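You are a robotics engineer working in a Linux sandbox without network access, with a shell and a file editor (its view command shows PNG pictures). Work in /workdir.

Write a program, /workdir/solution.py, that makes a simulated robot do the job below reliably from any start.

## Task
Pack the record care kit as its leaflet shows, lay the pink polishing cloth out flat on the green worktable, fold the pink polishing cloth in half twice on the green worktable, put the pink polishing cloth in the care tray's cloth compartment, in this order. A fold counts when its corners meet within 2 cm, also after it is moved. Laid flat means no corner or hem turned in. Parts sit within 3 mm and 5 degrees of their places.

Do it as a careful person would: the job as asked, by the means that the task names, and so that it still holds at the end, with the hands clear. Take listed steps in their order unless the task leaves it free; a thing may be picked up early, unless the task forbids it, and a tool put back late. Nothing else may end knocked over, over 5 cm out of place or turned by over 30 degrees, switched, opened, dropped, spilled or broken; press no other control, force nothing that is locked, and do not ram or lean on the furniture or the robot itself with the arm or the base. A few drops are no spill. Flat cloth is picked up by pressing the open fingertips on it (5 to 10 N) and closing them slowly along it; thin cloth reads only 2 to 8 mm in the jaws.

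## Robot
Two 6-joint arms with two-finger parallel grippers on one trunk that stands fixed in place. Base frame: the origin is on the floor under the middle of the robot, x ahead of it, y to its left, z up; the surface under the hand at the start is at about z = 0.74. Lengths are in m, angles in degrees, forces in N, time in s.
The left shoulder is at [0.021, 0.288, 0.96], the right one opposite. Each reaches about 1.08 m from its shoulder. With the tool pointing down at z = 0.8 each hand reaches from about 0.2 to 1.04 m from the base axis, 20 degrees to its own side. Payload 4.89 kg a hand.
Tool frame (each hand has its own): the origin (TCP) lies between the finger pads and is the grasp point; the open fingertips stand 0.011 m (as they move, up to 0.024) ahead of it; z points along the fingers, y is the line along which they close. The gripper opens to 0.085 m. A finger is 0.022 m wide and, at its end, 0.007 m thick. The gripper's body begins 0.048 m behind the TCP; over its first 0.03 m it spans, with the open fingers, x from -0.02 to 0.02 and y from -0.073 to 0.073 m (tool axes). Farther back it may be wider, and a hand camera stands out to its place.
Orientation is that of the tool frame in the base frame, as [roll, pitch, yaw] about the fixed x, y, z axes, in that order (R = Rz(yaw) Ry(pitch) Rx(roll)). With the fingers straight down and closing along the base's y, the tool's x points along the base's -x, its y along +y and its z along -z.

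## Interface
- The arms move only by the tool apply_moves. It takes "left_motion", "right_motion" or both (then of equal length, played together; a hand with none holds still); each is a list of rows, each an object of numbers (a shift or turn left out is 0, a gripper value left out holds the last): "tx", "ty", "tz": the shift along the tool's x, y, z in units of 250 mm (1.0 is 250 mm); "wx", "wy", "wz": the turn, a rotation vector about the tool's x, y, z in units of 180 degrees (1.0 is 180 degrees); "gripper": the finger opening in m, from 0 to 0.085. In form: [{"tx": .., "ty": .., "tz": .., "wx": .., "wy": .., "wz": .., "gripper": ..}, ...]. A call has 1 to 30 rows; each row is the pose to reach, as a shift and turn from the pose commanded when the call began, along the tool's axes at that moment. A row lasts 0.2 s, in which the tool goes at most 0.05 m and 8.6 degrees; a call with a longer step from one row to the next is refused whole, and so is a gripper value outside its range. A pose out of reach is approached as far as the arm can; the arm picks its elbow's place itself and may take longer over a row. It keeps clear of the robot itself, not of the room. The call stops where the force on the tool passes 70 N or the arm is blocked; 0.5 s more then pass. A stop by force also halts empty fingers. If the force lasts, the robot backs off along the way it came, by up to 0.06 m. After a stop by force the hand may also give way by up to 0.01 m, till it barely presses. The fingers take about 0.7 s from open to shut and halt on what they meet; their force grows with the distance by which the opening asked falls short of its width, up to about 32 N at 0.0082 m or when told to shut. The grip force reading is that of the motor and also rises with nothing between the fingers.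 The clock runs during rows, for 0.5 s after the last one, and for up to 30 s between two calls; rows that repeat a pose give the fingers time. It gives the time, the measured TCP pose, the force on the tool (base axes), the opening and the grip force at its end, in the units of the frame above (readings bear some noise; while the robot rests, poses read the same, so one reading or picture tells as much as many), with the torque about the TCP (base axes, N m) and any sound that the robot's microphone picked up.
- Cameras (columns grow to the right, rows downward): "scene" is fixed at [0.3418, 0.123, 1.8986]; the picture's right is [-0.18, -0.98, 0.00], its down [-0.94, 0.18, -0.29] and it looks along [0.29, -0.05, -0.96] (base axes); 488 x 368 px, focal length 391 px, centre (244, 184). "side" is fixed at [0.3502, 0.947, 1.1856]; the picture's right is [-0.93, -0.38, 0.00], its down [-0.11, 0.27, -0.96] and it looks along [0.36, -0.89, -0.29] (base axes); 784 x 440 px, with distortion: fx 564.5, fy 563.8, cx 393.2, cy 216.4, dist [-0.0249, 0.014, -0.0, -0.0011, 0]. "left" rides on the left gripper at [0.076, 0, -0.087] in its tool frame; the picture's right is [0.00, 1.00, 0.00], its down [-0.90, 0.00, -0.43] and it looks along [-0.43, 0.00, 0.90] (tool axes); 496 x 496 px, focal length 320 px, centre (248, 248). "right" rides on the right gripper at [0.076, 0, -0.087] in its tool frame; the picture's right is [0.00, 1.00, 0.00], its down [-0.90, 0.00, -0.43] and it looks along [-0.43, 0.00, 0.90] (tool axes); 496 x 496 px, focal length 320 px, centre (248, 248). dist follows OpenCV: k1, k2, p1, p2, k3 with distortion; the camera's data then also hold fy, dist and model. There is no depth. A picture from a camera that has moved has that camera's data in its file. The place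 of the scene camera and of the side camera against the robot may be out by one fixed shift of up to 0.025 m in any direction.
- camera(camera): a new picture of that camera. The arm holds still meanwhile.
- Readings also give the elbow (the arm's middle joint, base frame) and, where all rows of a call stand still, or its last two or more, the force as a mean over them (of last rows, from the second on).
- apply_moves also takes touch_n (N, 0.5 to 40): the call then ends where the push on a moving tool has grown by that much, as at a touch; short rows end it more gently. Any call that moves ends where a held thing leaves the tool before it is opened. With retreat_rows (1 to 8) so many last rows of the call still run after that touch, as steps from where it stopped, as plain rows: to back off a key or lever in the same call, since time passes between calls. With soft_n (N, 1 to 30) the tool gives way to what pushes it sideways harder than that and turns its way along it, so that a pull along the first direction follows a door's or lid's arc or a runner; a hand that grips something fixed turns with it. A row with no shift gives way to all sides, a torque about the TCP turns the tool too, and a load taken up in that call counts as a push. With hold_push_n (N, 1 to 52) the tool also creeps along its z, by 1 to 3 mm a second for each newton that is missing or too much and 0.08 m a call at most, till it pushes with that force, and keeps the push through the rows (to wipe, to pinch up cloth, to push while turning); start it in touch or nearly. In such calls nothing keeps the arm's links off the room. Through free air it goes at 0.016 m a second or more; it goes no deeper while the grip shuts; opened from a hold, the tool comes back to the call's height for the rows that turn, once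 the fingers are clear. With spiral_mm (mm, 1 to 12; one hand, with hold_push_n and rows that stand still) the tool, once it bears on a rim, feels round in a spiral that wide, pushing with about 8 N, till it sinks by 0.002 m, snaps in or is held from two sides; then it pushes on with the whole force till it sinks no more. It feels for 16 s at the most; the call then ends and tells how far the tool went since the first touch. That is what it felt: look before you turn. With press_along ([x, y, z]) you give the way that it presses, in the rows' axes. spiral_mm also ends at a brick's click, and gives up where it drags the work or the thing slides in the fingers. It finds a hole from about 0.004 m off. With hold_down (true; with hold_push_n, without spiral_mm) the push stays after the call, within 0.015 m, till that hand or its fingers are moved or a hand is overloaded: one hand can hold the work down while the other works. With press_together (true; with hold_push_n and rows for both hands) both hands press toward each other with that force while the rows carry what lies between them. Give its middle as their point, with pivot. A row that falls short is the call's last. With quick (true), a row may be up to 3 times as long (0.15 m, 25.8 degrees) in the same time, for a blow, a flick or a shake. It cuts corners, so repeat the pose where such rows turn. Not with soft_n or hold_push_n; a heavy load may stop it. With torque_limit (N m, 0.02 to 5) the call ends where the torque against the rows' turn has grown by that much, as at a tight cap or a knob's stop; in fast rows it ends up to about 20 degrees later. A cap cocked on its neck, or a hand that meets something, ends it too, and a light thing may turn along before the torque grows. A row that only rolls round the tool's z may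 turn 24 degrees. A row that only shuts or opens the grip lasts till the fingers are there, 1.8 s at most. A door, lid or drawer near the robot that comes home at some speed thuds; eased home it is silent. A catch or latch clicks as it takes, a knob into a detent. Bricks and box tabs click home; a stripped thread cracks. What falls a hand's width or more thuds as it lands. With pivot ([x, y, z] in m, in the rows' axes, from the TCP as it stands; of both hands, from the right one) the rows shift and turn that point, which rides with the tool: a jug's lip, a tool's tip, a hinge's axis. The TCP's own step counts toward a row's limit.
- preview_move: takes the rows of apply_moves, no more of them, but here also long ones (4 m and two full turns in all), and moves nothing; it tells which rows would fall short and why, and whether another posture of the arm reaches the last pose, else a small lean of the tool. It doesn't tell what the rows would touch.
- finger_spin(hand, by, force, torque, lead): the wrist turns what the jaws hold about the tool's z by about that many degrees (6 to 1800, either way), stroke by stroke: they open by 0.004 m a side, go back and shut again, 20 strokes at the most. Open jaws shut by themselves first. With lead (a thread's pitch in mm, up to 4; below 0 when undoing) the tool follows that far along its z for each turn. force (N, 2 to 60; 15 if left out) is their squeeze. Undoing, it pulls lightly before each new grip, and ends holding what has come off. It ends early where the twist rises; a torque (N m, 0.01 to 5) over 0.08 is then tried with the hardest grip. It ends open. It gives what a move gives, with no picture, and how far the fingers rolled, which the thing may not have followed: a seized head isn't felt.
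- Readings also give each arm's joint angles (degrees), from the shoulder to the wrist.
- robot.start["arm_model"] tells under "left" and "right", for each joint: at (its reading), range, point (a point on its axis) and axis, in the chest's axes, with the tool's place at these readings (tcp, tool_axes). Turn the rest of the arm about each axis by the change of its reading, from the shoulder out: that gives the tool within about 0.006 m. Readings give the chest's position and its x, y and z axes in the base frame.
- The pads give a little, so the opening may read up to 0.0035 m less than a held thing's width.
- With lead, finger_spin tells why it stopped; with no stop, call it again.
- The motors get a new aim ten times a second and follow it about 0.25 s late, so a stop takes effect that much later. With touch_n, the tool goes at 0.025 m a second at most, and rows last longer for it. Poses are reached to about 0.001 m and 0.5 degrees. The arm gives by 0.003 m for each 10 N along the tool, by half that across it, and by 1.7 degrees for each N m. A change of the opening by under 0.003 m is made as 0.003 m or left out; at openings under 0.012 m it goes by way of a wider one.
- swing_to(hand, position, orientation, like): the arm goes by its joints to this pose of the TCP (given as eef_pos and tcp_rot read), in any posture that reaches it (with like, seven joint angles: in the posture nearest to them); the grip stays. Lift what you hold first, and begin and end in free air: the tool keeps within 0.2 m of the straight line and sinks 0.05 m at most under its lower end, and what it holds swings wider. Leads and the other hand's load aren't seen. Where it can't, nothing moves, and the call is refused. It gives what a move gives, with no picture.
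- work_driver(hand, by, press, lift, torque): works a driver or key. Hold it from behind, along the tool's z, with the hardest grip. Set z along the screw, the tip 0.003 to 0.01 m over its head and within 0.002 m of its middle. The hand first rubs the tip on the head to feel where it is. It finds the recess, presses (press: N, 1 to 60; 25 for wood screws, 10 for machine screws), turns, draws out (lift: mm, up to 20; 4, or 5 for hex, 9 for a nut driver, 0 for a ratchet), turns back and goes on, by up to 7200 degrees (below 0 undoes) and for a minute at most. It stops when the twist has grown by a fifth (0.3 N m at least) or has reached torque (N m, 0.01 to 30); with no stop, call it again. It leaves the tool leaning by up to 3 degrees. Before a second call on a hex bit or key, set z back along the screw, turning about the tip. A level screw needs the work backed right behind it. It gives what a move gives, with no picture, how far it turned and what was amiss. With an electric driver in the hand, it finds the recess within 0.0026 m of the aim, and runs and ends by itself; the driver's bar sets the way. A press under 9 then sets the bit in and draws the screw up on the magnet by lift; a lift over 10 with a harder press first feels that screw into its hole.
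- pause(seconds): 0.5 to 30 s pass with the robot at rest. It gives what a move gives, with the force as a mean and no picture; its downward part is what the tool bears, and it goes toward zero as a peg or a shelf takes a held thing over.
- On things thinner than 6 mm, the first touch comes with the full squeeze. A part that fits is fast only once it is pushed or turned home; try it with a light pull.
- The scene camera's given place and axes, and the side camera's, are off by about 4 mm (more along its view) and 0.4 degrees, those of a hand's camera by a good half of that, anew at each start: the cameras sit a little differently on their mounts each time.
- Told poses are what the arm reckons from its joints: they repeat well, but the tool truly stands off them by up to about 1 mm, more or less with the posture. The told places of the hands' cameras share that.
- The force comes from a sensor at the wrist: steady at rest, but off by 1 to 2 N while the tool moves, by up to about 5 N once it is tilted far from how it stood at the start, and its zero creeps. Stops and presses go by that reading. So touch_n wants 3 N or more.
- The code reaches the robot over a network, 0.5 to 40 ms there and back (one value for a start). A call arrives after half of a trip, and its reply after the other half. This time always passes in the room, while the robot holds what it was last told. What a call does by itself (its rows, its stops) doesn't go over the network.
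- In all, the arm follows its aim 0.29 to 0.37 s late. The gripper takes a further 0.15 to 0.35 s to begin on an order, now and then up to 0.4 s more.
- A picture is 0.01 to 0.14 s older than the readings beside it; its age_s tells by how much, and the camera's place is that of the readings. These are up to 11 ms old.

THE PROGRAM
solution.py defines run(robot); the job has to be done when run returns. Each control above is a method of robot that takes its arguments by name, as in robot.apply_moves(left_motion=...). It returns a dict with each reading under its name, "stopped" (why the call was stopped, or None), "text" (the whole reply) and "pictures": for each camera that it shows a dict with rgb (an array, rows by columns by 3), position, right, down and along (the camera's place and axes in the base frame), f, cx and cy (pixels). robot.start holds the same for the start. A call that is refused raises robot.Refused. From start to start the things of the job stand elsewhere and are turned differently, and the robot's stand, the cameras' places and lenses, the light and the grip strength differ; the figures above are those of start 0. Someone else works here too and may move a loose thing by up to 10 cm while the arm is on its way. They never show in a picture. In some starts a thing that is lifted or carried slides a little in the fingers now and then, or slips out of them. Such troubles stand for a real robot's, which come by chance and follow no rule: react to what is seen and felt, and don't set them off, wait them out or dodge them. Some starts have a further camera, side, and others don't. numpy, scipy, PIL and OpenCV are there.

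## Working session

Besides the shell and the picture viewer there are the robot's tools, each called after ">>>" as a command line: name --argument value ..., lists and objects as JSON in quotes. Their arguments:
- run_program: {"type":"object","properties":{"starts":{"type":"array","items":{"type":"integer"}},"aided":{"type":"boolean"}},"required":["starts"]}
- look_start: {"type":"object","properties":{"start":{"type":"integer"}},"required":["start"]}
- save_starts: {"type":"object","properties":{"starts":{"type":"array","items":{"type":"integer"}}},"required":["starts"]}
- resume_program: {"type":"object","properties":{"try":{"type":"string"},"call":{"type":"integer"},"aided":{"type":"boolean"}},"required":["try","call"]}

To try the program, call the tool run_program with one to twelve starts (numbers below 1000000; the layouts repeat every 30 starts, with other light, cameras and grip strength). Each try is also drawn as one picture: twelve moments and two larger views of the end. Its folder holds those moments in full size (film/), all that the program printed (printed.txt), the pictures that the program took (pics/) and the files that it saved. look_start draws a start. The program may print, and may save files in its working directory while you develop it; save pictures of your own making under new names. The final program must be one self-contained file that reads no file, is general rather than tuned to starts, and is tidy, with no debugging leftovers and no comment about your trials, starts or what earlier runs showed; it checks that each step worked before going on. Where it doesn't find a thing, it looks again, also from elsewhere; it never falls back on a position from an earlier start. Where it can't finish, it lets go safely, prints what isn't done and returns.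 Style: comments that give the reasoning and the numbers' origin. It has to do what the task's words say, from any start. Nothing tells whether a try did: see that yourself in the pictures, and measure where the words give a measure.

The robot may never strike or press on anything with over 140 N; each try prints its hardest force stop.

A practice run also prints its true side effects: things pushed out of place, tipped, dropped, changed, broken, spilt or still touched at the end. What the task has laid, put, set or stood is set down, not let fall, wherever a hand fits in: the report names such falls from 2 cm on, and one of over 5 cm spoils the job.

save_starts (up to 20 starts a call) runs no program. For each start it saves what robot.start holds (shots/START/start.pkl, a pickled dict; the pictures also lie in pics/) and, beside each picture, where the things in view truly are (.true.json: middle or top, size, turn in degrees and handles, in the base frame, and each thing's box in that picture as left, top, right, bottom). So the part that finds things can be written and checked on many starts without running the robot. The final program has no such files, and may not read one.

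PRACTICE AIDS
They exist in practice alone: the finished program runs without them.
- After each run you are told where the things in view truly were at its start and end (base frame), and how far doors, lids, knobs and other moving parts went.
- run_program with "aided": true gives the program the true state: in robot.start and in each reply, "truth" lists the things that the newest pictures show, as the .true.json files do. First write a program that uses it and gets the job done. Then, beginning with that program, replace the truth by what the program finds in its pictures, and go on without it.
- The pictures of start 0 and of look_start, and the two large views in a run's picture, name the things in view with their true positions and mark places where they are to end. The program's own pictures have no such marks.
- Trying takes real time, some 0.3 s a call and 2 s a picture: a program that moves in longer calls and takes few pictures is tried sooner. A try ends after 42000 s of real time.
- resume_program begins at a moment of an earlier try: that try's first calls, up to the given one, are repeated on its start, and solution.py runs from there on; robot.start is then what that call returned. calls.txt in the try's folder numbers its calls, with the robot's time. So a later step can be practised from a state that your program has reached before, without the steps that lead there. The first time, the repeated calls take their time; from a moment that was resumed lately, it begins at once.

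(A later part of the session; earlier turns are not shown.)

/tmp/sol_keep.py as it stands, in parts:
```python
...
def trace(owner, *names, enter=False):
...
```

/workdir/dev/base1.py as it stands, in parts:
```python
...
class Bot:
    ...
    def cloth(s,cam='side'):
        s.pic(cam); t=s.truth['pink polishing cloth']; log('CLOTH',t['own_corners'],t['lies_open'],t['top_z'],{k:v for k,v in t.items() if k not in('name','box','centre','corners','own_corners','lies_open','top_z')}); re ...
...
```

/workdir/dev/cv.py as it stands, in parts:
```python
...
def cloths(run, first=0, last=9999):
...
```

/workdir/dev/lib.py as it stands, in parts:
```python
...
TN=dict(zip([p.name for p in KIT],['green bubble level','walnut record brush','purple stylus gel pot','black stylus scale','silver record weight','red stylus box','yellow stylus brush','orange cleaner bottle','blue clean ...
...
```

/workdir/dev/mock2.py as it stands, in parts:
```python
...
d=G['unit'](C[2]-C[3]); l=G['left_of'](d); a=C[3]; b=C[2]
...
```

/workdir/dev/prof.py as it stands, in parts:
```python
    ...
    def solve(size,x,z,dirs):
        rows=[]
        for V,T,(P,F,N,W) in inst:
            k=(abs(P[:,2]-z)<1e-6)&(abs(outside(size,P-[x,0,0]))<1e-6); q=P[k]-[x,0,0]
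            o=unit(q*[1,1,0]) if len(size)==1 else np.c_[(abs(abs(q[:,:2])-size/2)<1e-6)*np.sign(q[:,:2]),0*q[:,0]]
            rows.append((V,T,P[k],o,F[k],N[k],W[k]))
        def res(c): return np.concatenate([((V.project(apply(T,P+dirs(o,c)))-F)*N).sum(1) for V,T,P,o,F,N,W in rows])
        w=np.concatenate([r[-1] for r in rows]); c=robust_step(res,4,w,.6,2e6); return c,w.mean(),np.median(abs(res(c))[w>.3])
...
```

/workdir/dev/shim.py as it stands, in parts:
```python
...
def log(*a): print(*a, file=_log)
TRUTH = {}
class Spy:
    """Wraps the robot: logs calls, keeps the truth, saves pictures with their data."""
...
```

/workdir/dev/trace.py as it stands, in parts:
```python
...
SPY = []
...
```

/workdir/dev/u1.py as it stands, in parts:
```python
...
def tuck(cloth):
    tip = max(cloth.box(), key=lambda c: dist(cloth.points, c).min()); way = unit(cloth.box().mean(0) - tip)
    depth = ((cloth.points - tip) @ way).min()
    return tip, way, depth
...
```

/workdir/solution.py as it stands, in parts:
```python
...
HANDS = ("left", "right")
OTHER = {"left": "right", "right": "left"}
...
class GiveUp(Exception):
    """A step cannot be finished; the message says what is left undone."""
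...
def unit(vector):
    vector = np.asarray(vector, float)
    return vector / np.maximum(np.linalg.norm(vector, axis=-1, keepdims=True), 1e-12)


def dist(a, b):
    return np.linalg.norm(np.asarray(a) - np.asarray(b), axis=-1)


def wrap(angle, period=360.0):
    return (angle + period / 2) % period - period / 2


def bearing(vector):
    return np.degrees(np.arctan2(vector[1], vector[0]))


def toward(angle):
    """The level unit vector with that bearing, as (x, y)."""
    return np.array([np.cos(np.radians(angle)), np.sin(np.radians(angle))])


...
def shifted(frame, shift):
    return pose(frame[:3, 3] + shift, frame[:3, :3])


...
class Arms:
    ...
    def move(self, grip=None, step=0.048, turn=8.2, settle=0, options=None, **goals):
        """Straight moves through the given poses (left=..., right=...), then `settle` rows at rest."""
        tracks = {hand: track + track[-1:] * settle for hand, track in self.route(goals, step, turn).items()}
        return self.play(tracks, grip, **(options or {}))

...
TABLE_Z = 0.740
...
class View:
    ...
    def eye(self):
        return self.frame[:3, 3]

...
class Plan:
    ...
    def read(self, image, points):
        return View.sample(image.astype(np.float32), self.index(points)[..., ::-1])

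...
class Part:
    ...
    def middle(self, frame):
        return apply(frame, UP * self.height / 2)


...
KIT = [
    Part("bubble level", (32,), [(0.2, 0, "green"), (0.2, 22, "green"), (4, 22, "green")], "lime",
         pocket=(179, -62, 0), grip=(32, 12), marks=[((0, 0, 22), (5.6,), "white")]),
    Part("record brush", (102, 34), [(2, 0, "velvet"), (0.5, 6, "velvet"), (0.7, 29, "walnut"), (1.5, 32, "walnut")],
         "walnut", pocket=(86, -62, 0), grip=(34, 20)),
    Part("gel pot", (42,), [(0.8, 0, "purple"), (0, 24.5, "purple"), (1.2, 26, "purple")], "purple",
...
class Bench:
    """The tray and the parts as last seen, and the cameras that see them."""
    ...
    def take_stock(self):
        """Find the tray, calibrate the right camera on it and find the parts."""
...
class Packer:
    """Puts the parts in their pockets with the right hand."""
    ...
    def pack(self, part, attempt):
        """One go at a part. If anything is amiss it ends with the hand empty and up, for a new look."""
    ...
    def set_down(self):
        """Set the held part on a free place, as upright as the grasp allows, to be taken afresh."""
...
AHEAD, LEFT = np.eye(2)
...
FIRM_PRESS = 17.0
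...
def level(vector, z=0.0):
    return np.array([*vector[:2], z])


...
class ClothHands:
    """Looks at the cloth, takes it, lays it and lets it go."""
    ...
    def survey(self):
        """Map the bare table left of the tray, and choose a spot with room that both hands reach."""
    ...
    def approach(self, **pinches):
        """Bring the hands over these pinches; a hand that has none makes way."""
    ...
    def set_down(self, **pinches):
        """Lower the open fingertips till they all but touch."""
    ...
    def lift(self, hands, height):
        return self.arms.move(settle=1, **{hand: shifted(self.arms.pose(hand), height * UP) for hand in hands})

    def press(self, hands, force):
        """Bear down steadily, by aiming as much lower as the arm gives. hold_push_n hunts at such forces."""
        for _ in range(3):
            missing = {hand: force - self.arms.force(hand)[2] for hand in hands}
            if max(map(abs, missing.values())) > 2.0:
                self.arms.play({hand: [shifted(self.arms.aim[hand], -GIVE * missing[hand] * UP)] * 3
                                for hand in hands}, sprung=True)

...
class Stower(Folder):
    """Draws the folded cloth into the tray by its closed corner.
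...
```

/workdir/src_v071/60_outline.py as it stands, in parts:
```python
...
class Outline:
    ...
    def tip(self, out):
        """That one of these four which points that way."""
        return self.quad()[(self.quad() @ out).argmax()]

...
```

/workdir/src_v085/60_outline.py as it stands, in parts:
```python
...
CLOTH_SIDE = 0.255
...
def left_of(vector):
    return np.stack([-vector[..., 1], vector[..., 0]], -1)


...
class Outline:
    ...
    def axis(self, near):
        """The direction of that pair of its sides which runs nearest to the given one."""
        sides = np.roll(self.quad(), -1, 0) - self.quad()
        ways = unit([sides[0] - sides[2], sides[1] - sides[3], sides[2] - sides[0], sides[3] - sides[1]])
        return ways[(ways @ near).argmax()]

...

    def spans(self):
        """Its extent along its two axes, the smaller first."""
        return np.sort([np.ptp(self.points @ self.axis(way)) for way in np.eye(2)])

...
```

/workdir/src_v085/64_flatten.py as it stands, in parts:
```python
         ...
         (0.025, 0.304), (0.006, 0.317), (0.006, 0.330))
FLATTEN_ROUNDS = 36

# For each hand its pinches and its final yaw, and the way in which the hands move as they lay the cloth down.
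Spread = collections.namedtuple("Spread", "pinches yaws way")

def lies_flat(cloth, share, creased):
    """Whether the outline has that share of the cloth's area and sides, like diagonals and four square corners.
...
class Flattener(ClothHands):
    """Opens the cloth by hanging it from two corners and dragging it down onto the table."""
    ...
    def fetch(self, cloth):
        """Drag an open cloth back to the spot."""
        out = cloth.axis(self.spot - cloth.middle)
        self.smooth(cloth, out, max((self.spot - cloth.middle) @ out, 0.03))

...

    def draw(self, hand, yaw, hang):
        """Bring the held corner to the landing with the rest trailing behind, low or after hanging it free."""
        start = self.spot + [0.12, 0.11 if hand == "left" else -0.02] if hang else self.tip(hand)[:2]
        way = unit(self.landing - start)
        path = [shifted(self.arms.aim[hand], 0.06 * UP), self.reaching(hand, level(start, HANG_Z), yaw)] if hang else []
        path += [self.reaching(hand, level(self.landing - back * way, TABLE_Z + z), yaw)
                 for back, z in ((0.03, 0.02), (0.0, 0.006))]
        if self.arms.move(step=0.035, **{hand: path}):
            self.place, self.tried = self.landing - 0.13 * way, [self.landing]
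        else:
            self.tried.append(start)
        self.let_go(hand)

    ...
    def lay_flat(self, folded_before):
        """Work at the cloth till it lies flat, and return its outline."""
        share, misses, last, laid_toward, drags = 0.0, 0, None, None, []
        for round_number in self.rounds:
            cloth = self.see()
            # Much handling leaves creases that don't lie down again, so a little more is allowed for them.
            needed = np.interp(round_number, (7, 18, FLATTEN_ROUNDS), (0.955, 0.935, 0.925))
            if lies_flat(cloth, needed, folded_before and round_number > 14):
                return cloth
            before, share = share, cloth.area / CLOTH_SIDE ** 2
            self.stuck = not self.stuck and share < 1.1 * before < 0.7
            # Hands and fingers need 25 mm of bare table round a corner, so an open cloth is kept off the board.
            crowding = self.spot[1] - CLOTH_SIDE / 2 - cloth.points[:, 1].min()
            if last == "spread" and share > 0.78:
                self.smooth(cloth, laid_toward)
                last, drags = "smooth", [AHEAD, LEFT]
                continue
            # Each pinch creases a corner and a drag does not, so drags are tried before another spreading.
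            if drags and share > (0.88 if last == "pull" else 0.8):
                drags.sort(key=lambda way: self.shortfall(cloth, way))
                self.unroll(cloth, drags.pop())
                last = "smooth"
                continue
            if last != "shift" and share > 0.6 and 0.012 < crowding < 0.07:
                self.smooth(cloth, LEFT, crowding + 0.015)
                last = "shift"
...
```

View /tmp/m.png

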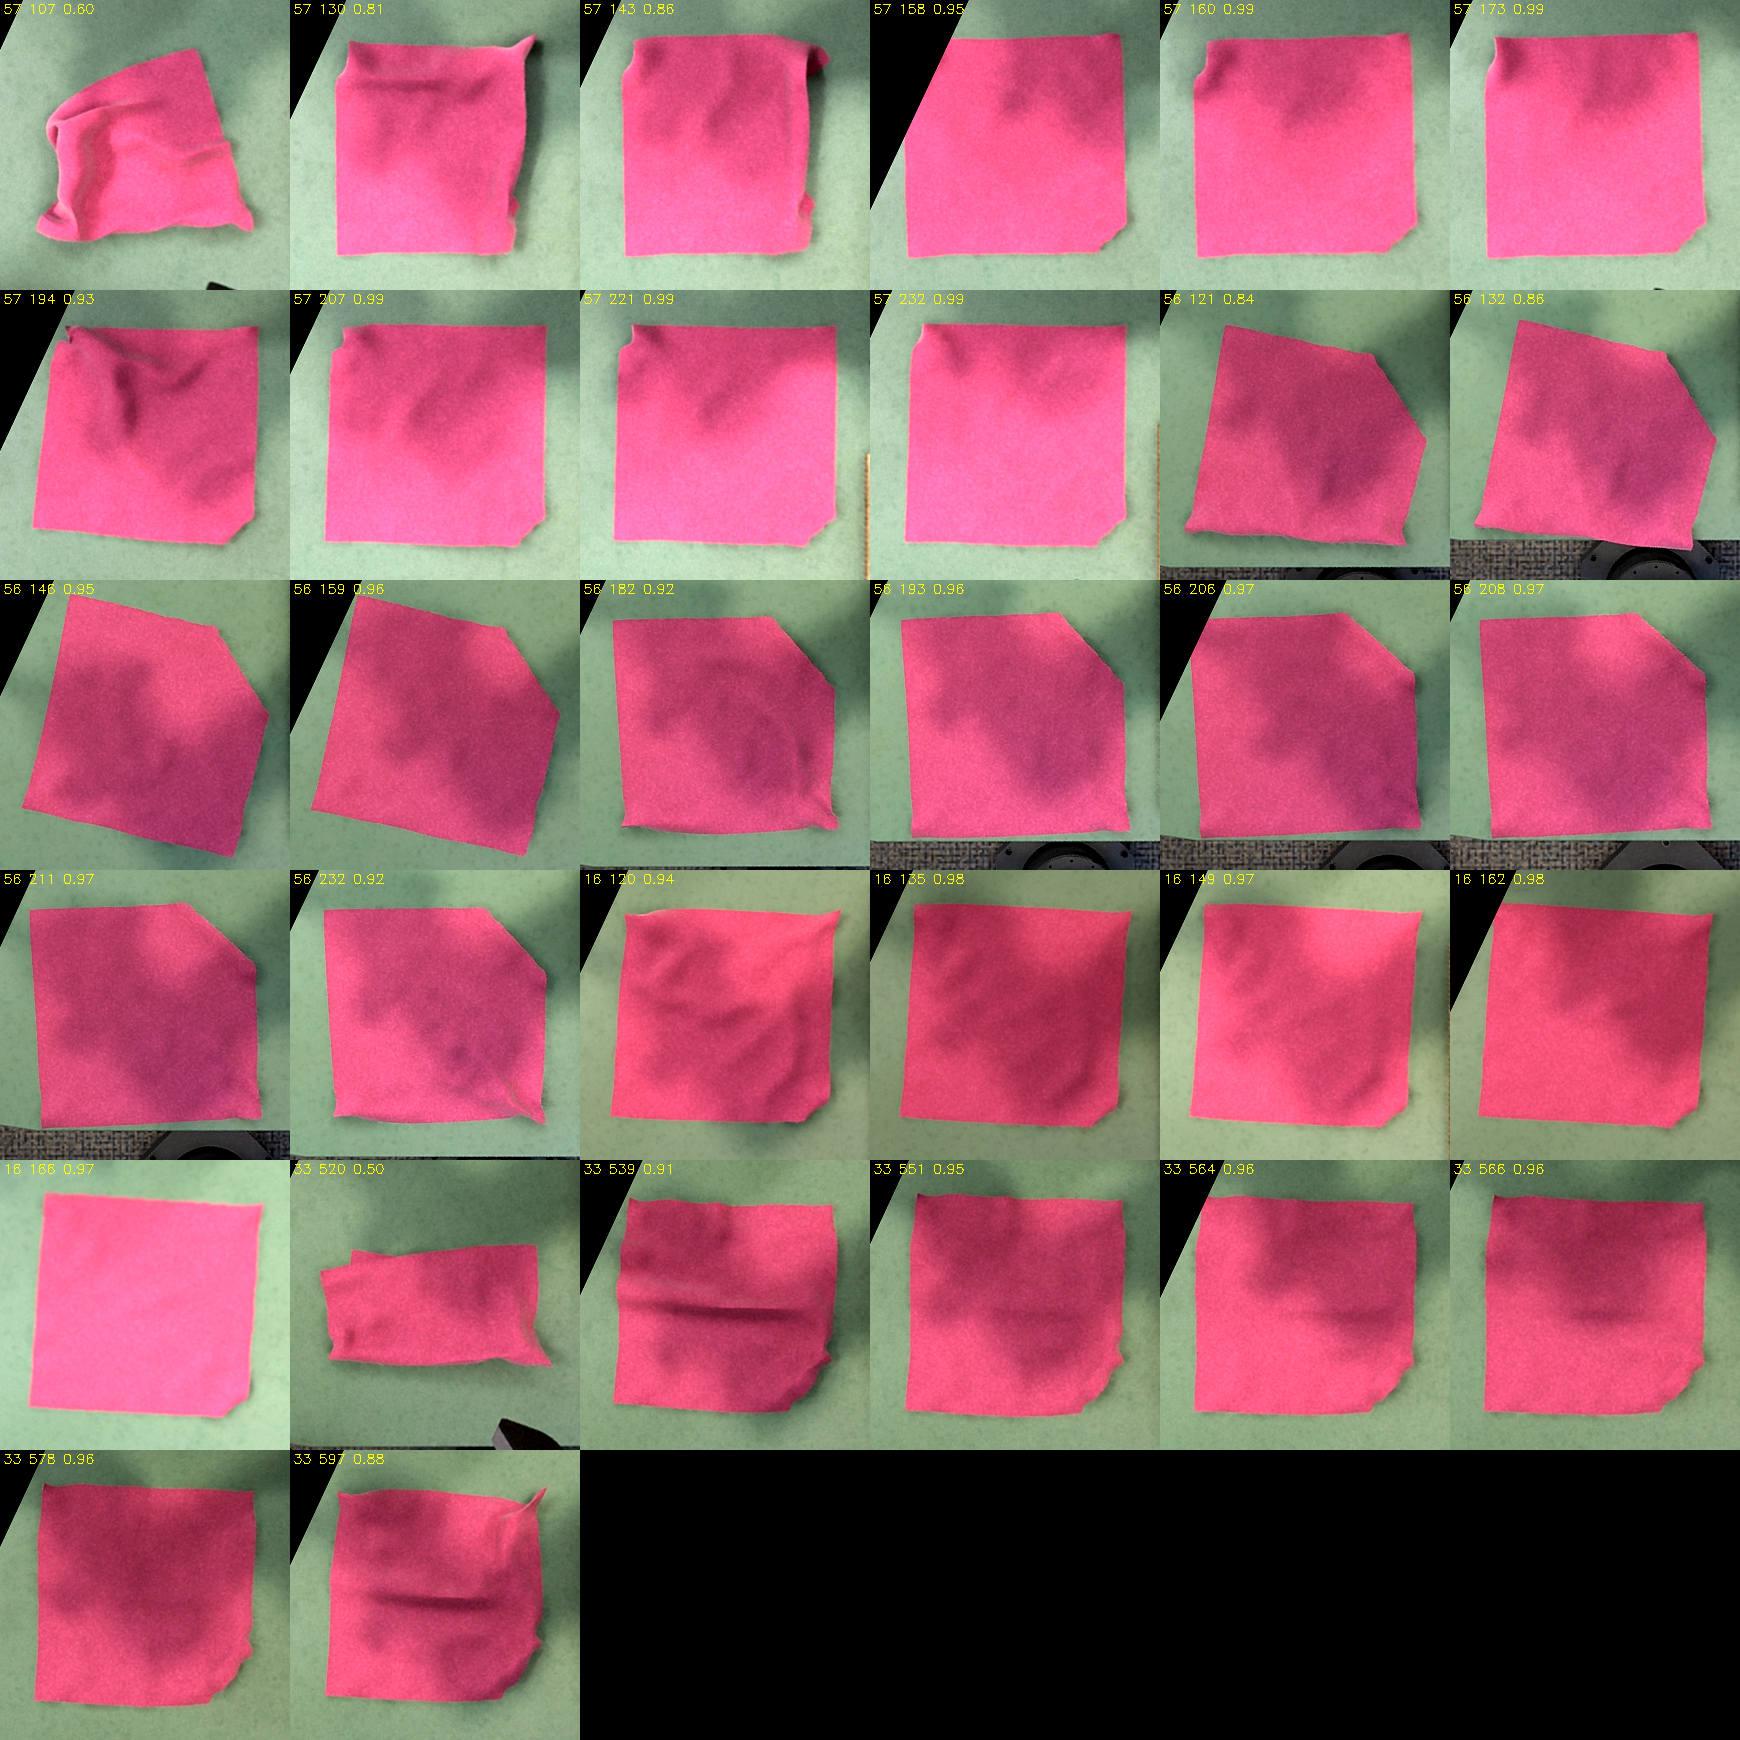

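```bash
cd /workdir; python - <<'E'
import re
p='src/60_outline.py'; s=open(p).read()
s=s.replace('''    def spans(self):
''','''    def tuck(self):
        """The corner that is turned in farthest: the middle of its fold, and the way from there to its tip.

        The sides' middles show where the corners belong. A turned tip is that place's mirror image in the fold.
        """
        offsets, sides = self.points - self.middle, []
        for out in toward(bearing(self.axis(np.eye(2)[0])) + 90 * np.arange(4)).T:
            side = offsets[(offsets @ out > 0) & (abs(offsets @ left_of(out)) < 0.06)]
            slope, height = np.polyfit(side @ left_of(out), side @ out, 1)
            sides.append((out - slope * left_of(out), height))
        corners = [self.middle + np.linalg.solve(*zip(sides[index - 1], sides[index])) for index in range(4)]
        folds = [self.points[dist(self.points, corner).argmin()] for corner in corners]
        return max(((fold, fold - corner) for fold, corner in zip(folds, corners)),
                   key=lambda tuck: tuck[1] @ unit(self.middle - tuck[0]))

    def spans(self):
''')
open(p,'w').write(s)
p='src/64_flatten.py'; s=open(p).read()
s=s.replace('''FLATTEN_ROUNDS = 36
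''','''FLATTEN_ROUNDS = 36
TUCK_DEPTH = 0.011                  # blur and bowed hems take less than this off a corner that lies flat
TUCK_PRESSES = (4.0, 8.0, 2.5)      # on a turned corner; the other hand presses harder, so that the cloth goes with it
''')
s=s.replace('''    def draw(self, hand, yaw, hang):
''','''    def untuck(self, cloth, force):
        """Hold a turned corner down with one hand, and drag the cloth away from it with the other.

        Such a flap may cling too fast for its own weight to free it. This works from above it or from below.
        """
        fold, flap = cloth.tuck()
        depth, way = np.linalg.norm(flap), unit(unit(flap) + 2 * unit(cloth.middle - fold))
        holder = "left" if way @ LEFT < 0 else "right"
        puller, yaw, length = OTHER[holder], wrap(bearing(way) + 90, 180), 2 * depth + 0.025
        point = fold + max(depth - 0.008, 0.010) * unit(flap)
        hold = self.pinches(holder, yaw, [(point, 0.0)])
        # As near to the opposite corner as room allows; within 0.19 m the two hands would meet.
        pulls = (self.pinches(puller, yaw, [(point + (apart + run) * way, 0.02) for run in (0, length)])
                 for apart in np.arange(((cloth.points - point) @ way).max() - 0.04, 0.19, -0.02))
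        pull = next(filter(None, pulls), None)
        if not (hold and pull):
            self.fetch(cloth)
            return
        pinches = {holder: hold[0], puller: pull[0]}
        if self.approach(**pinches) and self.set_down(**pinches):
            self.press([holder], force)
            self.press([puller], FIRM_PRESS + force)
            self.arms.move(step=0.007, options={"sprung": True},
                           **{puller: shifted(self.arms.aim[puller], level(length * way))})
        self.lift(HANDS, 0.03)

    def draw(self, hand, yaw, hang):
''')
s=s.replace('''        share, misses, last, laid_toward, drags = 0.0, 0, None, None, []
''','''        share, misses, last, laid_toward, drags, untucks, spare = 0.0, 0, None, None, [], 0, 2
''')
s=s.replace('''                last, drags = "smooth", [AHEAD, LEFT]
                continue
            # Each pinch''','''                last, drags, spare = "smooth", [AHEAD, LEFT], 2
                continue
            # A corner that the drags have left turned in is worked at, twice for each spreading.
            if spare and (untucks or not drags) and share > 0.9 and np.linalg.norm(cloth.tuck()[1]) > TUCK_DEPTH:
                self.untuck(cloth, TUCK_PRESSES[untucks % len(TUCK_PRESSES)])
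                last, drags, untucks, spare = "smooth", [AHEAD, LEFT], untucks + 1, spare - 1
                continue
            # Each pinch''')
open(p,'w').write(s)
E
cat > dev/t1.py <<'E'
def truth(tag):
    t = TRUTH['pink polishing cloth']; C = np.array(t['own_corners']); d = lambda i, j: '%.0f' % (1000 * dist(C[i], C[j]))
    log('R CLOTH', *['%.0f,%.0f,%.0f' % tuple((c - [0, 0, TABLE_Z]) * 1000) for c in C], 'open', t['lies_open'], 'top %.0f' % (1000 * (t['top_z'] - TABLE_Z)), 'd', d(0, 1), d(1, 2), d(2, 3), d(3, 0), 'x', d(0, 2), d(1, 3), tag, 'real %.0f' % (_time.time() - SPY[0].t0))
_see = ClothHands.see
def see(self, *a, **k):
    o = _see(self, *a, **k); s = o.area / CLOTH_SIDE ** 2
    truth('share %.2f' % s + (' tuck %s %.0f' % ((1000 * o.tuck()[0]).round(), 1000 * np.linalg.norm(o.tuck()[1])) if s > .9 else ''))
    if _time.time() - SPY[0].t0 > LIMIT: raise GiveUp('dev time')
    return o
ClothHands.see = see
LIMIT = 590
_ut = Flattener.untuck
def ut(self, cloth, force):
    log('R UNTUCK', force); _ut(self, cloth, force)
Flattener.untuck = ut
trace(Flattener, 'smooth', 'spread', 'pull', 'draw', 'fetch', enter=True)
def run(robot):
    global TUCK_PRESSES
    try:
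        import zlib
        r = Spy(robot); SPY.append(r); bench = Bench(r); bench.take_stock(); _pickle.dump((bench.mount, bench.tray), open('mount.pkl', 'wb'))
        k = zlib.crc32(repr(r.start['pictures']['scene']['rgb'][::40, ::40].sum()).encode()) % 3
        TUCK_PRESSES = TUCK_PRESSES[k:] + TUCK_PRESSES[:k]
        packer = Packer(bench)
        for part in [p for p in KIT if TN[p.name].startswith(('silver', 'blue')) and not _os.environ.get('NOPACK')]:
            for k in range(1, 3):
                if part not in bench.packed and part in bench.loose and part.middle(bench.loose[part])[1] > bench.tray[1, 3] + 0.22: packer.pack(part, k)
        f = Stower(bench); f.survey(); log('SPOT', f.spot, f.far_x, TRUTH.get('green worktable', {}).get('top'))
        f.lay_flat(False); log('DONE')
    except GiveUp as e: log('GIVEUP', e)
    except Exception:
        import traceback; log('CRASH', traceback.format_exc())
E
cat > dev/tk.py <<'E'
from cv import *
for run,a,b in (('085_start1036',300,520),('085_start1039',310,400),('085_start1045',240,500),('085_start1042',225,420),('075_start856',140,210),('075_start857',155,175),('085_start1034',200,400),('085_start1037',200,500),('085_start1043',200,500),('085_start1040',200,500)):
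    print(run, ' '.join('%d:%.2f/%.0f@%.0f%s'%(n,o.area/CLOTH_SIDE**2,1000*np.linalg.norm(o.tuck()[1]),bearing(o.tuck()[1]),'F'*bool(lies_flat(o,.955,False))) for n,c,V,o in cloths(run,a,b) if o.area/CLOTH_SIDE**2>.9 and o.real.all()))
E
cat src/*.py > solution.py; head -12 dev/lib.py; (cd dev; python tk.py)
dev/build.sh dev/t1.py
sed -e 's/def wiped(s,\*a).*/def wiped(s,*a):\n    W[0]+=1; P=s.spot+sq*.128; k=(W[0]\/\/4)%4; c=P[k]\n    return P if W[0]>22 else np.vstack([P[:k],[c+.14*(P[k-1]-c),c+.14*(P[(k+1)%4]-c)],P[k+1:]])/' -e '/^print(.min stretch/d' dev/mock2.py > dev/mock3.py; timeout 60 python dev/mock3.py 16; grep -a "UNTUCK\|CRASH\|DONE\|GIVEUP\|> fetch\|OVERS\|Error" /tmp/mock/log.txt | tr '\n' ';'; grep -a -A12 "UNTUCK" /tmp/mock/log.txt | head -16 | cut -c1-260
```

```text
import sys,glob; sys.path.insert(0,'/workdir/dev')
from util import *
for f in sorted(glob.glob('/workdir/src/*.py')): exec(compile(open(f).read(),f,'exec'))
np.set_printoptions(precision=3,suppress=True,linewidth=200)
TN=dict(zip([p.name for p in KIT],['green bubble level','walnut record brush','purple stylus gel pot','black stylus scale','silver record weight','red stylus box','yellow stylus brush','orange cleaner bottle','blue cleaner bottle','brass spindle adapter']))
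def true_pose(part,t): return pose(np.array(t['centre'])-UP*part.height/2,spin(UP,t['yaw']))
def overlay(V,part,T,size=240,pad=1.25,draw=True):
    c=V.project(part.middle(T)); r=pad*np.hypot(part.radius,part.height/2)*V.focal/max((part.middle(T)-V.eye)@V.frame[:3,2],.05); s=size/2/r
    im=cv2.warpAffine(V.rgb,np.array([[s,0,size/2-s*c[0]],[0,s,size/2-s*c[1]]]),(size,size),flags=cv2.INTER_CUBIC).clip(0,255).astype('u1')
    if draw:
        for p in (V.project(apply(T,part.edges_from(apply(inverse(T),V.eye))[0]))-c)*s+size/2: cv2.circle(im,(int(round(p[0]*4)),int(round(p[1]*4))),3,(0,255,255),-1,cv2.LINE_AA,2)
    return im
085_start1036 309:0.97/23@45 324:0.97/23@43 336:0.97/23@44 356:0.93/26@47 369:0.97/23@38 384:0.97/22@43 396:0.97/23@39 416:0.91/16@-25 418:0.91/15@-21 420:0.91/15@-23 432:0.97/13@48 448:0.97/14@20 460:0.97/14@16 480:0.92/21@38 493:0.98/18@46 507:0.98/18@37 520:0.98/19@39
085_start1039 316:0.98/31@-144 330:0.99/29@-145 346:0.98/33@-152 366:0.96/30@-132 377:1.00/28@-138 387:1.00/27@-134 398:1.01/28@-138
085_start1045 249:0.97/11@-179 265:1.00/6@-21F 444:0.91/21@79 457:0.96/38@120 467:0.97/13@-153 487:0.95/15@145 496:0.98/13@149
085_start1042 232:0.98/12@63 234:0.98/12@54 249:0.98/11@24 269:0.93/15@27 282:0.98/13@21 295:0.99/13@17 307:0.99/13@64 326:0.92/15@31 339:0.99/14@56 353:0.99/14@19 366:0.99/15@27 385:0.94/6@12 396:0.98/21@18 409:0.99/12@13
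075_start856 146:0.95/40@121 159:0.96/53@120 182:0.92/36@131 193:0.96/38@131 208:0.97/49@137
075_start857 160:0.99/24@40 173:0.99/26@46
085_start1034 255:0.99/5@51F
085_start1037 239:0.90/9@-131 250:0.97/14@1 264:0.98/6@22F 402:0.95/9@-178 404:0.95/10@-173 417:0.97/4@-3F
085_start1043 234:0.96/7@-115F
085_start1040 242:0.95/16@-115 255:1.00/7@-101F
16 sim time 676 max stretch 0.977
R UNTUCK 2.5;R UNTUCK 4.0;R UNTUCK 8.0;R UNTUCK 2.5;R UNTUCK 4.0;R UNTUCK 8.0;R UNTUCK 2.5;R UNTUCK 4.0;R UNTUCK 8.0;R UNTUCK 2.5;DONE;R UNTUCK 2.5
 [77] apply 10 {'quick': True} real 0/1 t 102.6  ('l', [0.5263, 0.3742, 0.924], [-180.0, -0.0, -134.2], [0, 0, 0.0], 0.085) ('r', [0.7254, 0.0202, 0.9239], [-180.0, -0.0, -134.3], [0, 0, 0.0], 0.085) 
 [78] apply 3 {'quick': True} real 0/1 t 103.7  ('l', [0.5263, 0.2942, 0.8641], [-180.0, -0.0, -134.3], [0, 0, 0.0], 0.02) ('r', [0.7254, 0.1003, 0.864], [-180.0, -0.0, -134.2], [0, 0, 0.0], 0.0034) 
 [79] apply 4  real 0/1 t 105.0  ('l', [0.5263, 0.2942, 0.794], [-180.0, -0.0, -134.2], [0, 0, 0.0], 0.02) ('r', [0.7255, 0.1002, 0.794], [-180.0, -0.0, -134.2], [0, 0, 0.0], 0.0034) 
 [80] apply 4  real 0/1 t 106.3  ('l', [0.5264, 0.2942, 0.7671], [-180.0, -0.0, -134.2], [0, 0, 0.0], 0.02) ('r', [0.7254, 0.1003, 0.767], [-180.0, -0.0, -134.3], [0, 0, 0.0], 0.0034) 
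 [81] apply 3  real 0/1 t 107.4  ('r', [0.7254, 0.1003, 0.766], [-180.0, -0.0, -134.3], [0, 0, 0.0], 0.0034) 
 [82] apply 3  real 0/1 t 108.5  ('r', [0.7254, 0.1003, 0.7651], [-180.0, -0.0, -134.3], [0, 0, 0.0], 0.0034) 
 [83] apply 3  real 0/1 t 109.6  ('r', [0.7254, 0.1003, 0.7641], [-180.0, -0.0, -134.3], [0, 0, 0.0], 0.0034) 
 [84] apply 3  real 0/1 t 110.7  ('l', [0.5264, 0.2942, 0.7597], [-180.0, -0.0, -134.2], [0, 0, 0.0], 0.02) 
 [85] apply 3  real 0/1 t 111.8  ('l', [0.5264, 0.2942, 0.7522], [-180.0, -0.0, -134.2], [0, 0, 0.0], 0.02) 
 [86] apply 3  real 0/1 t 112.9  ('l', [0.5264, 0.2942, 0.7448], [-180.0, -0.0, -134.2], [0, 0, 0.0], 0.02) 
 [87] apply 11  real 0/1 t 115.6  ('l', [0.4717, 0.3475, 0.7448], [-180.0, -0.0, -134.2], [0, 0, 0.0], 0.02) 
 [88] apply 2  real 0/1 t 116.5  ('l', [0.4717, 0.3475, 0.7748], [-180.0, -0.0, -134.2], [0, 0, 0.0], 0.02) ('r', [0.7254, 0.1003, 0.7941], [-180.0, -0.0, -134.3], [0, 0, 0.0], 0.0034) 
--
R UNTUCK 4.0
 [93] apply 10 {'quick': True} real 0/1 t 124.3  ('l', [0.5249, 0.3717, 0.924], [-180.0, -0.0, -133.9], [0, 0, 0.0], 0.02) ('r', [0.7246, 0.0198, 0.924], [-180.0, -0.0, -133.9], [0, 0, 0.0], 0.085) 
```

>>> run_program --starts '[856,916,1036,976,857,1039]' --aided true

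```text
start 856: the program ran to its end; ended at 285 s after 193 calls; force stops 0; side effects: none; picture: runs/086_start856/film.png
truly, at the start (base frame, m): record care tray middle [0.727, -0.2, 0.761], turned -90.0 degrees; blue cleaner bottle middle [0.475, 0.09, 0.758], turned 4.0 degrees; orange cleaner bottle middle [0.58, -0.385, 0.776], turned -93.0 degrees; yellow stylus brush middle [0.58, -0.082, 0.774], turned -90.0 degrees; silver record weight middle [0.653, 0.104, 0.759], turned -23.0 degrees; black stylus scale middle [0.512, -0.399, 0.76], turned -34.0 degrees; walnut record brush middle [0.515, -0.24, 0.765], turned -94.0 degrees; green bubble level middle [0.536, -0.089, 0.76], turned 7.0 degrees; brass spindle adapter middle [0.58, -0.31, 0.765], turned -88.0 degrees; red stylus box middle [0.574, -0.174, 0.762], turned 171.0 degrees; purple stylus gel pot middle [0.583, -0.232, 0.762], turned -95.0 degrees; pink polishing cloth middle [0.898, 0.383, 0.759], its own corners [[0.852, 0.467, 0.741], [0.892, 0.392, 0.741], [0.991, 0.352, 0.742], [0.856, 0.367, 0.741]], 28% lying open; green worktable top [0.77, -0.18, 0.74], turned -90.0 degrees; care tray's cloth compartment top [0.727, -0.079, 0.755], turned -90.0 degrees; beige work board middle [0.655, -0.2, 0.744], turned -90.0 degrees
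truly, at the end (base frame, m): record care tray middle [0.727, -0.2, 0.761], turned -90.0 degrees; blue cleaner bottle middle [0.784, -0.255, 0.802], turned 96.0 degrees; orange cleaner bottle middle [0.58, -0.385, 0.776], turned -93.0 degrees; yellow stylus brush middle [0.58, -0.082, 0.774], turned -90.0 degrees; silver record weight middle [0.725, -0.265, 0.774], turned -28.0 degrees; black stylus scale middle [0.512, -0.399, 0.76], turned -34.0 degrees; walnut record brush middle [0.515, -0.24, 0.765], turned -94.0 degrees; green bubble level middle [0.536, -0.089, 0.76], turned 7.0 degrees; brass spindle adapter middle [0.58, -0.31, 0.765], turned -88.0 degrees; red stylus box middle [0.574, -0.174, 0.762], turned 171.0 degrees; purple stylus gel pot middle [0.583, -0.232, 0.762], turned -95.0 degrees; pink polishing cloth middle [0.597, 0.196, 0.742], its own corners [[0.467, 0.303, 0.741], [0.706, 0.337, 0.741], [0.733, 0.082, 0.741], [0.492, 0.092, 0.741]], 95% lying open; green worktable top [0.77, -0.18, 0.74], turned -90.0 degrees; care tray's cloth compartment top [0.727, -0.079, 0.755], turned -90.0 degrees

start 916: the program ran to its end; ended at 249 s after 162 calls; force stops 0; side effects: none; picture: runs/086_start916/film.png
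truly, at the start (base frame, m): record care tray middle [0.727, -0.2, 0.761], turned -90.0 degrees; blue cleaner bottle middle [0.475, 0.09, 0.758], turned 4.0 degrees; orange cleaner bottle middle [0.58, -0.385, 0.776], turned -93.0 degrees; yellow stylus brush middle [0.58, -0.082, 0.774], turned -90.0 degrees; silver record weight middle [0.653, 0.105, 0.759], turned -23.0 degrees; black stylus scale middle [0.512, -0.399, 0.76], turned -34.0 degrees; walnut record brush middle [0.515, -0.24, 0.765], turned -94.0 degrees; green bubble level middle [0.536, -0.089, 0.76], turned 7.0 degrees; brass spindle adapter middle [0.58, -0.31, 0.765], turned -88.0 degrees; red stylus box middle [0.574, -0.174, 0.762], turned 171.0 degrees; purple stylus gel pot middle [0.583, -0.232, 0.762], turned -95.0 degrees; pink polishing cloth middle [0.897, 0.384, 0.759], its own corners [[0.852, 0.467, 0.741], [0.892, 0.393, 0.741], [0.991, 0.353, 0.742], [0.855, 0.368, 0.741]], 28% lying open; green worktable top [0.77, -0.18, 0.74], turned -90.0 degrees; care tray's cloth compartment top [0.727, -0.079, 0.755], turned -90.0 degrees; beige work board middle [0.655, -0.2, 0.744], turned -90.0 degrees
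truly, at the end (base frame, m): record care tray middle [0.727, -0.2, 0.761], turned -90.0 degrees; blue cleaner bottle middle [0.786, -0.254, 0.802], turned 94.0 degrees; orange cleaner bottle middle [0.58, -0.385, 0.776], turned -93.0 degrees; yellow stylus brush middle [0.58, -0.082, 0.774], turned -90.0 degrees; silver record weight middle [0.725, -0.265, 0.774], turned -17.0 degrees; black stylus scale middle [0.512, -0.399, 0.76], turned -34.0 degrees; walnut record brush middle [0.515, -0.24, 0.765], turned -94.0 degrees; green bubble level middle [0.536, -0.089, 0.76], turned 7.0 degrees; brass spindle adapter middle [0.58, -0.31, 0.765], turned -88.0 degrees; red stylus box middle [0.574, -0.174, 0.762], turned 171.0 degrees; purple stylus gel pot middle [0.583, -0.232, 0.762], turned -95.0 degrees; pink polishing cloth middle [0.646, 0.241, 0.741], its own corners [[0.518, 0.354, 0.741], [0.767, 0.379, 0.741], [0.771, 0.128, 0.741], [0.541, 0.124, 0.741]], 94% lying open; green worktable top [0.77, -0.18, 0.74], turned -90.0 degrees; care tray's cloth compartment top [0.727, -0.079, 0.755], turned -90.0 degrees

start 1036: the program ran to its end; ended at 240 s after 157 calls; force stops 0; side effects: none; picture: runs/086_start1036/film.png
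truly, at the start (base frame, m): record care tray middle [0.727, -0.2, 0.761], turned -90.0 degrees; blue cleaner bottle middle [0.475, 0.09, 0.758], turned 4.0 degrees; orange cleaner bottle middle [0.58, -0.385, 0.776], turned -93.0 degrees; yellow stylus brush middle [0.58, -0.082, 0.774], turned -90.0 degrees; silver record weight middle [0.653, 0.105, 0.759], turned -23.0 degrees; black stylus scale middle [0.512, -0.399, 0.76], turned -34.0 degrees; walnut record brush middle [0.515, -0.24, 0.765], turned -94.0 degrees; green bubble level middle [0.536, -0.089, 0.76], turned 7.0 degrees; brass spindle adapter middle [0.58, -0.31, 0.765], turned -88.0 degrees; red stylus box middle [0.574, -0.174, 0.762], turned 171.0 degrees; purple stylus gel pot middle [0.583, -0.232, 0.762], turned -95.0 degrees; pink polishing cloth middle [0.897, 0.384, 0.759], its own corners [[0.852, 0.467, 0.741], [0.892, 0.393, 0.741], [0.991, 0.353, 0.742], [0.855, 0.368, 0.741]], 28% lying open; green worktable top [0.77, -0.18, 0.74], turned -90.0 degrees; care tray's cloth compartment top [0.727, -0.079, 0.755], turned -90.0 degrees; beige work board middle [0.655, -0.2, 0.744], turned -90.0 degrees
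truly, at the end (base frame, m): record care tray middle [0.727, -0.2, 0.761], turned -90.0 degrees; blue cleaner bottle middle [0.785, -0.254, 0.802], turned 93.0 degrees; orange cleaner bottle middle [0.58, -0.385, 0.776], turned -93.0 degrees; yellow stylus brush middle [0.58, -0.082, 0.774], turned -90.0 degrees; silver record weight middle [0.725, -0.264, 0.774], turned -18.0 degrees; black stylus scale middle [0.512, -0.399, 0.76], turned -34.0 degrees; walnut record brush middle [0.515, -0.24, 0.765], turned -94.0 degrees; green bubble level middle [0.536, -0.089, 0.76], turned 7.0 degrees; brass spindle adapter middle [0.58, -0.31, 0.765], turned -88.0 degrees; red stylus box middle [0.574, -0.174, 0.762], turned 171.0 degrees; purple stylus gel pot middle [0.583, -0.232, 0.762], turned -95.0 degrees; pink polishing cloth middle [0.665, 0.232, 0.741], its own corners [[0.524, 0.348, 0.741], [0.775, 0.367, 0.744], [0.803, 0.126, 0.741], [0.579, 0.125, 0.741]], 99% lying open; care tray's cloth compartment top [0.727, -0.079, 0.755], turned -90.0 degrees

start 976: the program ran to its end; ended at 264 s after 172 calls; force stops 0; side effects: none; picture: runs/086_start976/film.png
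truly, at the start (base frame, m): record care tray middle [0.727, -0.2, 0.761], turned -90.0 degrees; blue cleaner bottle middle [0.475, 0.09, 0.758], turned 4.0 degrees; orange cleaner bottle middle [0.58, -0.385, 0.776], turned -93.0 degrees; yellow stylus brush middle [0.58, -0.082, 0.774], turned -90.0 degrees; silver record weight middle [0.653, 0.104, 0.759], turned -23.0 degrees; black stylus scale middle [0.512, -0.399, 0.76], turned -34.0 degrees; walnut record brush middle [0.515, -0.24, 0.765], turned -94.0 degrees; green bubble level middle [0.536, -0.089, 0.76], turned 7.0 degrees; brass spindle adapter middle [0.58, -0.31, 0.765], turned -88.0 degrees; red stylus box middle [0.574, -0.174, 0.762], turned 171.0 degrees; purple stylus gel pot middle [0.583, -0.232, 0.762], turned -95.0 degrees; pink polishing cloth middle [0.898, 0.383, 0.759], its own corners [[0.852, 0.467, 0.741], [0.892, 0.392, 0.741], [0.991, 0.352, 0.742], [0.856, 0.367, 0.741]], 28% lying open; green worktable top [0.77, -0.18, 0.74], turned -90.0 degrees; care tray's cloth compartment top [0.727, -0.079, 0.755], turned -90.0 degrees; beige work board middle [0.655, -0.2, 0.744], turned -90.0 degrees
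truly, at the end (base frame, m): record care tray middle [0.727, -0.2, 0.761], turned -90.0 degrees; blue cleaner bottle middle [0.784, -0.255, 0.802], turned 92.0 degrees; orange cleaner bottle middle [0.58, -0.385, 0.776], turned -93.0 degrees; yellow stylus brush middle [0.58, -0.082, 0.774], turned -90.0 degrees; silver record weight middle [0.725, -0.265, 0.774], turned -23.0 degrees; black stylus scale middle [0.512, -0.399, 0.76], turned -34.0 degrees; walnut record brush middle [0.515, -0.24, 0.765], turned -94.0 degrees; green bubble level middle [0.536, -0.089, 0.76], turned 7.0 degrees; brass spindle adapter middle [0.58, -0.31, 0.765], turned -88.0 degrees; red stylus box middle [0.574, -0.174, 0.762], turned 171.0 degrees; purple stylus gel pot middle [0.583, -0.232, 0.762], turned -95.0 degrees; pink polishing cloth middle [0.712, 0.288, 0.741], its own corners [[0.585, 0.41, 0.741], [0.84, 0.416, 0.742], [0.831, 0.16, 0.741], [0.61, 0.186, 0.741]], 97% lying open; green worktable top [0.77, -0.18, 0.74], turned -90.0 degrees; care tray's cloth compartment top [0.727, -0.079, 0.755], turned -90.0 degrees; beige work board middle [0.655, -0.2, 0.744], turned -90.0 degrees; care kit leaflet middle [1.156, 0.263, 0.975], turned -90.0 degrees

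start 857: the program ran to its end; ended at 227 s after 136 calls; force stops 0; side effects: none; picture: runs/086_start857/film.png
truly, at the start (base frame, m): record care tray middle [0.527, -0.25, 0.761], turned -90.0 degrees; blue cleaner bottle middle [0.33, 0.024, 0.788], turned -160.0 degrees; orange cleaner bottle middle [0.363, -0.415, 0.776], turned 89.0 degrees; yellow stylus brush middle [0.38, -0.132, 0.774], turned -90.0 degrees; silver record weight middle [0.36, -0.066, 0.768], turned -12.0 degrees; black stylus scale middle [0.326, -0.529, 0.751], turned -144.0 degrees; walnut record brush middle [0.315, -0.29, 0.765], turned -94.0 degrees; green bubble level middle [0.315, -0.175, 0.76], turned -91.0 degrees; brass spindle adapter middle [0.38, -0.36, 0.765], turned -88.0 degrees; red stylus box middle [0.401, -0.175, 0.762], turned 81.0 degrees; purple stylus gel pot middle [0.383, -0.282, 0.762], turned -95.0 degrees; pink polishing cloth middle [0.562, 0.341, 0.757], its own corners [[0.565, 0.453, 0.741], [0.573, 0.364, 0.741], [0.639, 0.249, 0.741], [0.477, 0.326, 0.741]], 33% lying open; green worktable top [0.57, -0.23, 0.74], turned -90.0 degrees; care tray's cloth compartment top [0.527, -0.129, 0.755], turned -90.0 degrees; beige work board middle [0.455, -0.25, 0.744], turned -90.0 degrees; care kit leaflet middle [0.949, 0.22, 0.975], turned -89.0 degrees
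truly, at the end (base frame, m): record care tray middle [0.527, -0.25, 0.761], turned -90.0 degrees; blue cleaner bottle middle [0.585, -0.305, 0.802], turned -143.0 degrees; orange cleaner bottle middle [0.363, -0.415, 0.776], turned 89.0 degrees; yellow stylus brush middle [0.38, -0.132, 0.774], turned -90.0 degrees; silver record weight middle [0.36, -0.066, 0.768], turned -12.0 degrees; black stylus scale middle [0.326, -0.529, 0.751], turned -144.0 degrees; walnut record brush middle [0.315, -0.29, 0.765], turned -94.0 degrees; green bubble level middle [0.315, -0.175, 0.76], turned -91.0 degrees; brass spindle adapter middle [0.38, -0.36, 0.765], turned -88.0 degrees; red stylus box middle [0.401, -0.175, 0.762], turned 81.0 degrees; purple stylus gel pot middle [0.383, -0.282, 0.762], turned -95.0 degrees; pink polishing cloth middle [0.532, 0.154, 0.741], its own corners [[0.416, 0.016, 0.745], [0.397, 0.269, 0.741], [0.648, 0.294, 0.747], [0.669, 0.044, 0.741]], 100% lying open; green worktable top [0.57, -0.23, 0.74], turned -90.0 degrees; care tray's cloth compartment top [0.527, -0.129, 0.755], turned -90.0 degrees; care kit leaflet middle [0.949, 0.22, 0.975], turned -89.0 degrees

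start 1039: the program ran to its end; ended at 190 s after 106 calls; force stops 0; side effects: none; picture: runs/086_start1039/film.png
truly, at the start (base frame, m): record care tray middle [0.627, -0.094, 0.761], turned -91.0 degrees; blue cleaner bottle middle [0.459, 0.118, 0.796], turned -73.0 degrees; orange cleaner bottle middle [0.478, -0.278, 0.776], turned -94.0 degrees; yellow stylus brush middle [0.481, 0.025, 0.774], turned -91.0 degrees; silver record weight middle [0.371, 0.072, 0.766], turned -146.0 degrees; black stylus scale middle [0.507, -0.371, 0.751], turned -33.0 degrees; walnut record brush middle [0.414, -0.132, 0.765], turned -95.0 degrees; green bubble level middle [0.393, -0.001, 0.76], turned -38.0 degrees; brass spindle adapter middle [0.479, -0.203, 0.765], turned -89.0 degrees; red stylus box middle [0.48, -0.041, 0.762], turned -86.0 degrees; purple stylus gel pot middle [0.483, -0.125, 0.762], turned -96.0 degrees; pink polishing cloth middle [0.718, 0.453, 0.757], its own corners [[0.735, 0.582, 0.744], [0.722, 0.47, 0.741], [0.798, 0.374, 0.743], [0.633, 0.437, 0.741]], 32% lying open; green worktable top [0.67, -0.08, 0.74], turned -90.0 degrees; care tray's cloth compartment top [0.628, 0.027, 0.755], turned -91.0 degrees; beige work board middle [0.555, -0.094, 0.744], turned -91.0 degrees
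truly, at the end (base frame, m): record care tray middle [0.627, -0.094, 0.761], turned -91.0 degrees; blue cleaner bottle middle [0.459, 0.118, 0.796], turned -73.0 degrees; orange cleaner bottle middle [0.478, -0.278, 0.776], turned -94.0 degrees; yellow stylus brush middle [0.481, 0.025, 0.774], turned -91.0 degrees; silver record weight middle [0.371, 0.072, 0.766], turned -146.0 degrees; black stylus scale middle [0.507, -0.371, 0.751], turned -33.0 degrees; walnut record brush middle [0.414, -0.132, 0.765], turned -95.0 degrees; green bubble level middle [0.393, -0.001, 0.76], turned -38.0 degrees; brass spindle adapter middle [0.479, -0.203, 0.765], turned -89.0 degrees; red stylus box middle [0.48, -0.041, 0.762], turned -86.0 degrees; purple stylus gel pot middle [0.483, -0.125, 0.762], turned -96.0 degrees; pink polishing cloth middle [0.908, 0.292, 0.754], its own corners [[0.85, 0.187, 0.755], [0.927, 0.363, 0.752], [0.93, 0.43, 0.746], [0.879, 0.198, 0.746]], 29% lying open; green worktable top [0.67, -0.08, 0.74], turned -90.0 degrees; care tray's cloth compartment top [0.628, 0.027, 0.755], turned -91.0 degrees; care kit leaflet middle [1.048, 0.318, 0.975], turned -89.0 degrees; beige work board middle [0.555, -0.094, 0.744], turned -91.0 degrees
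```

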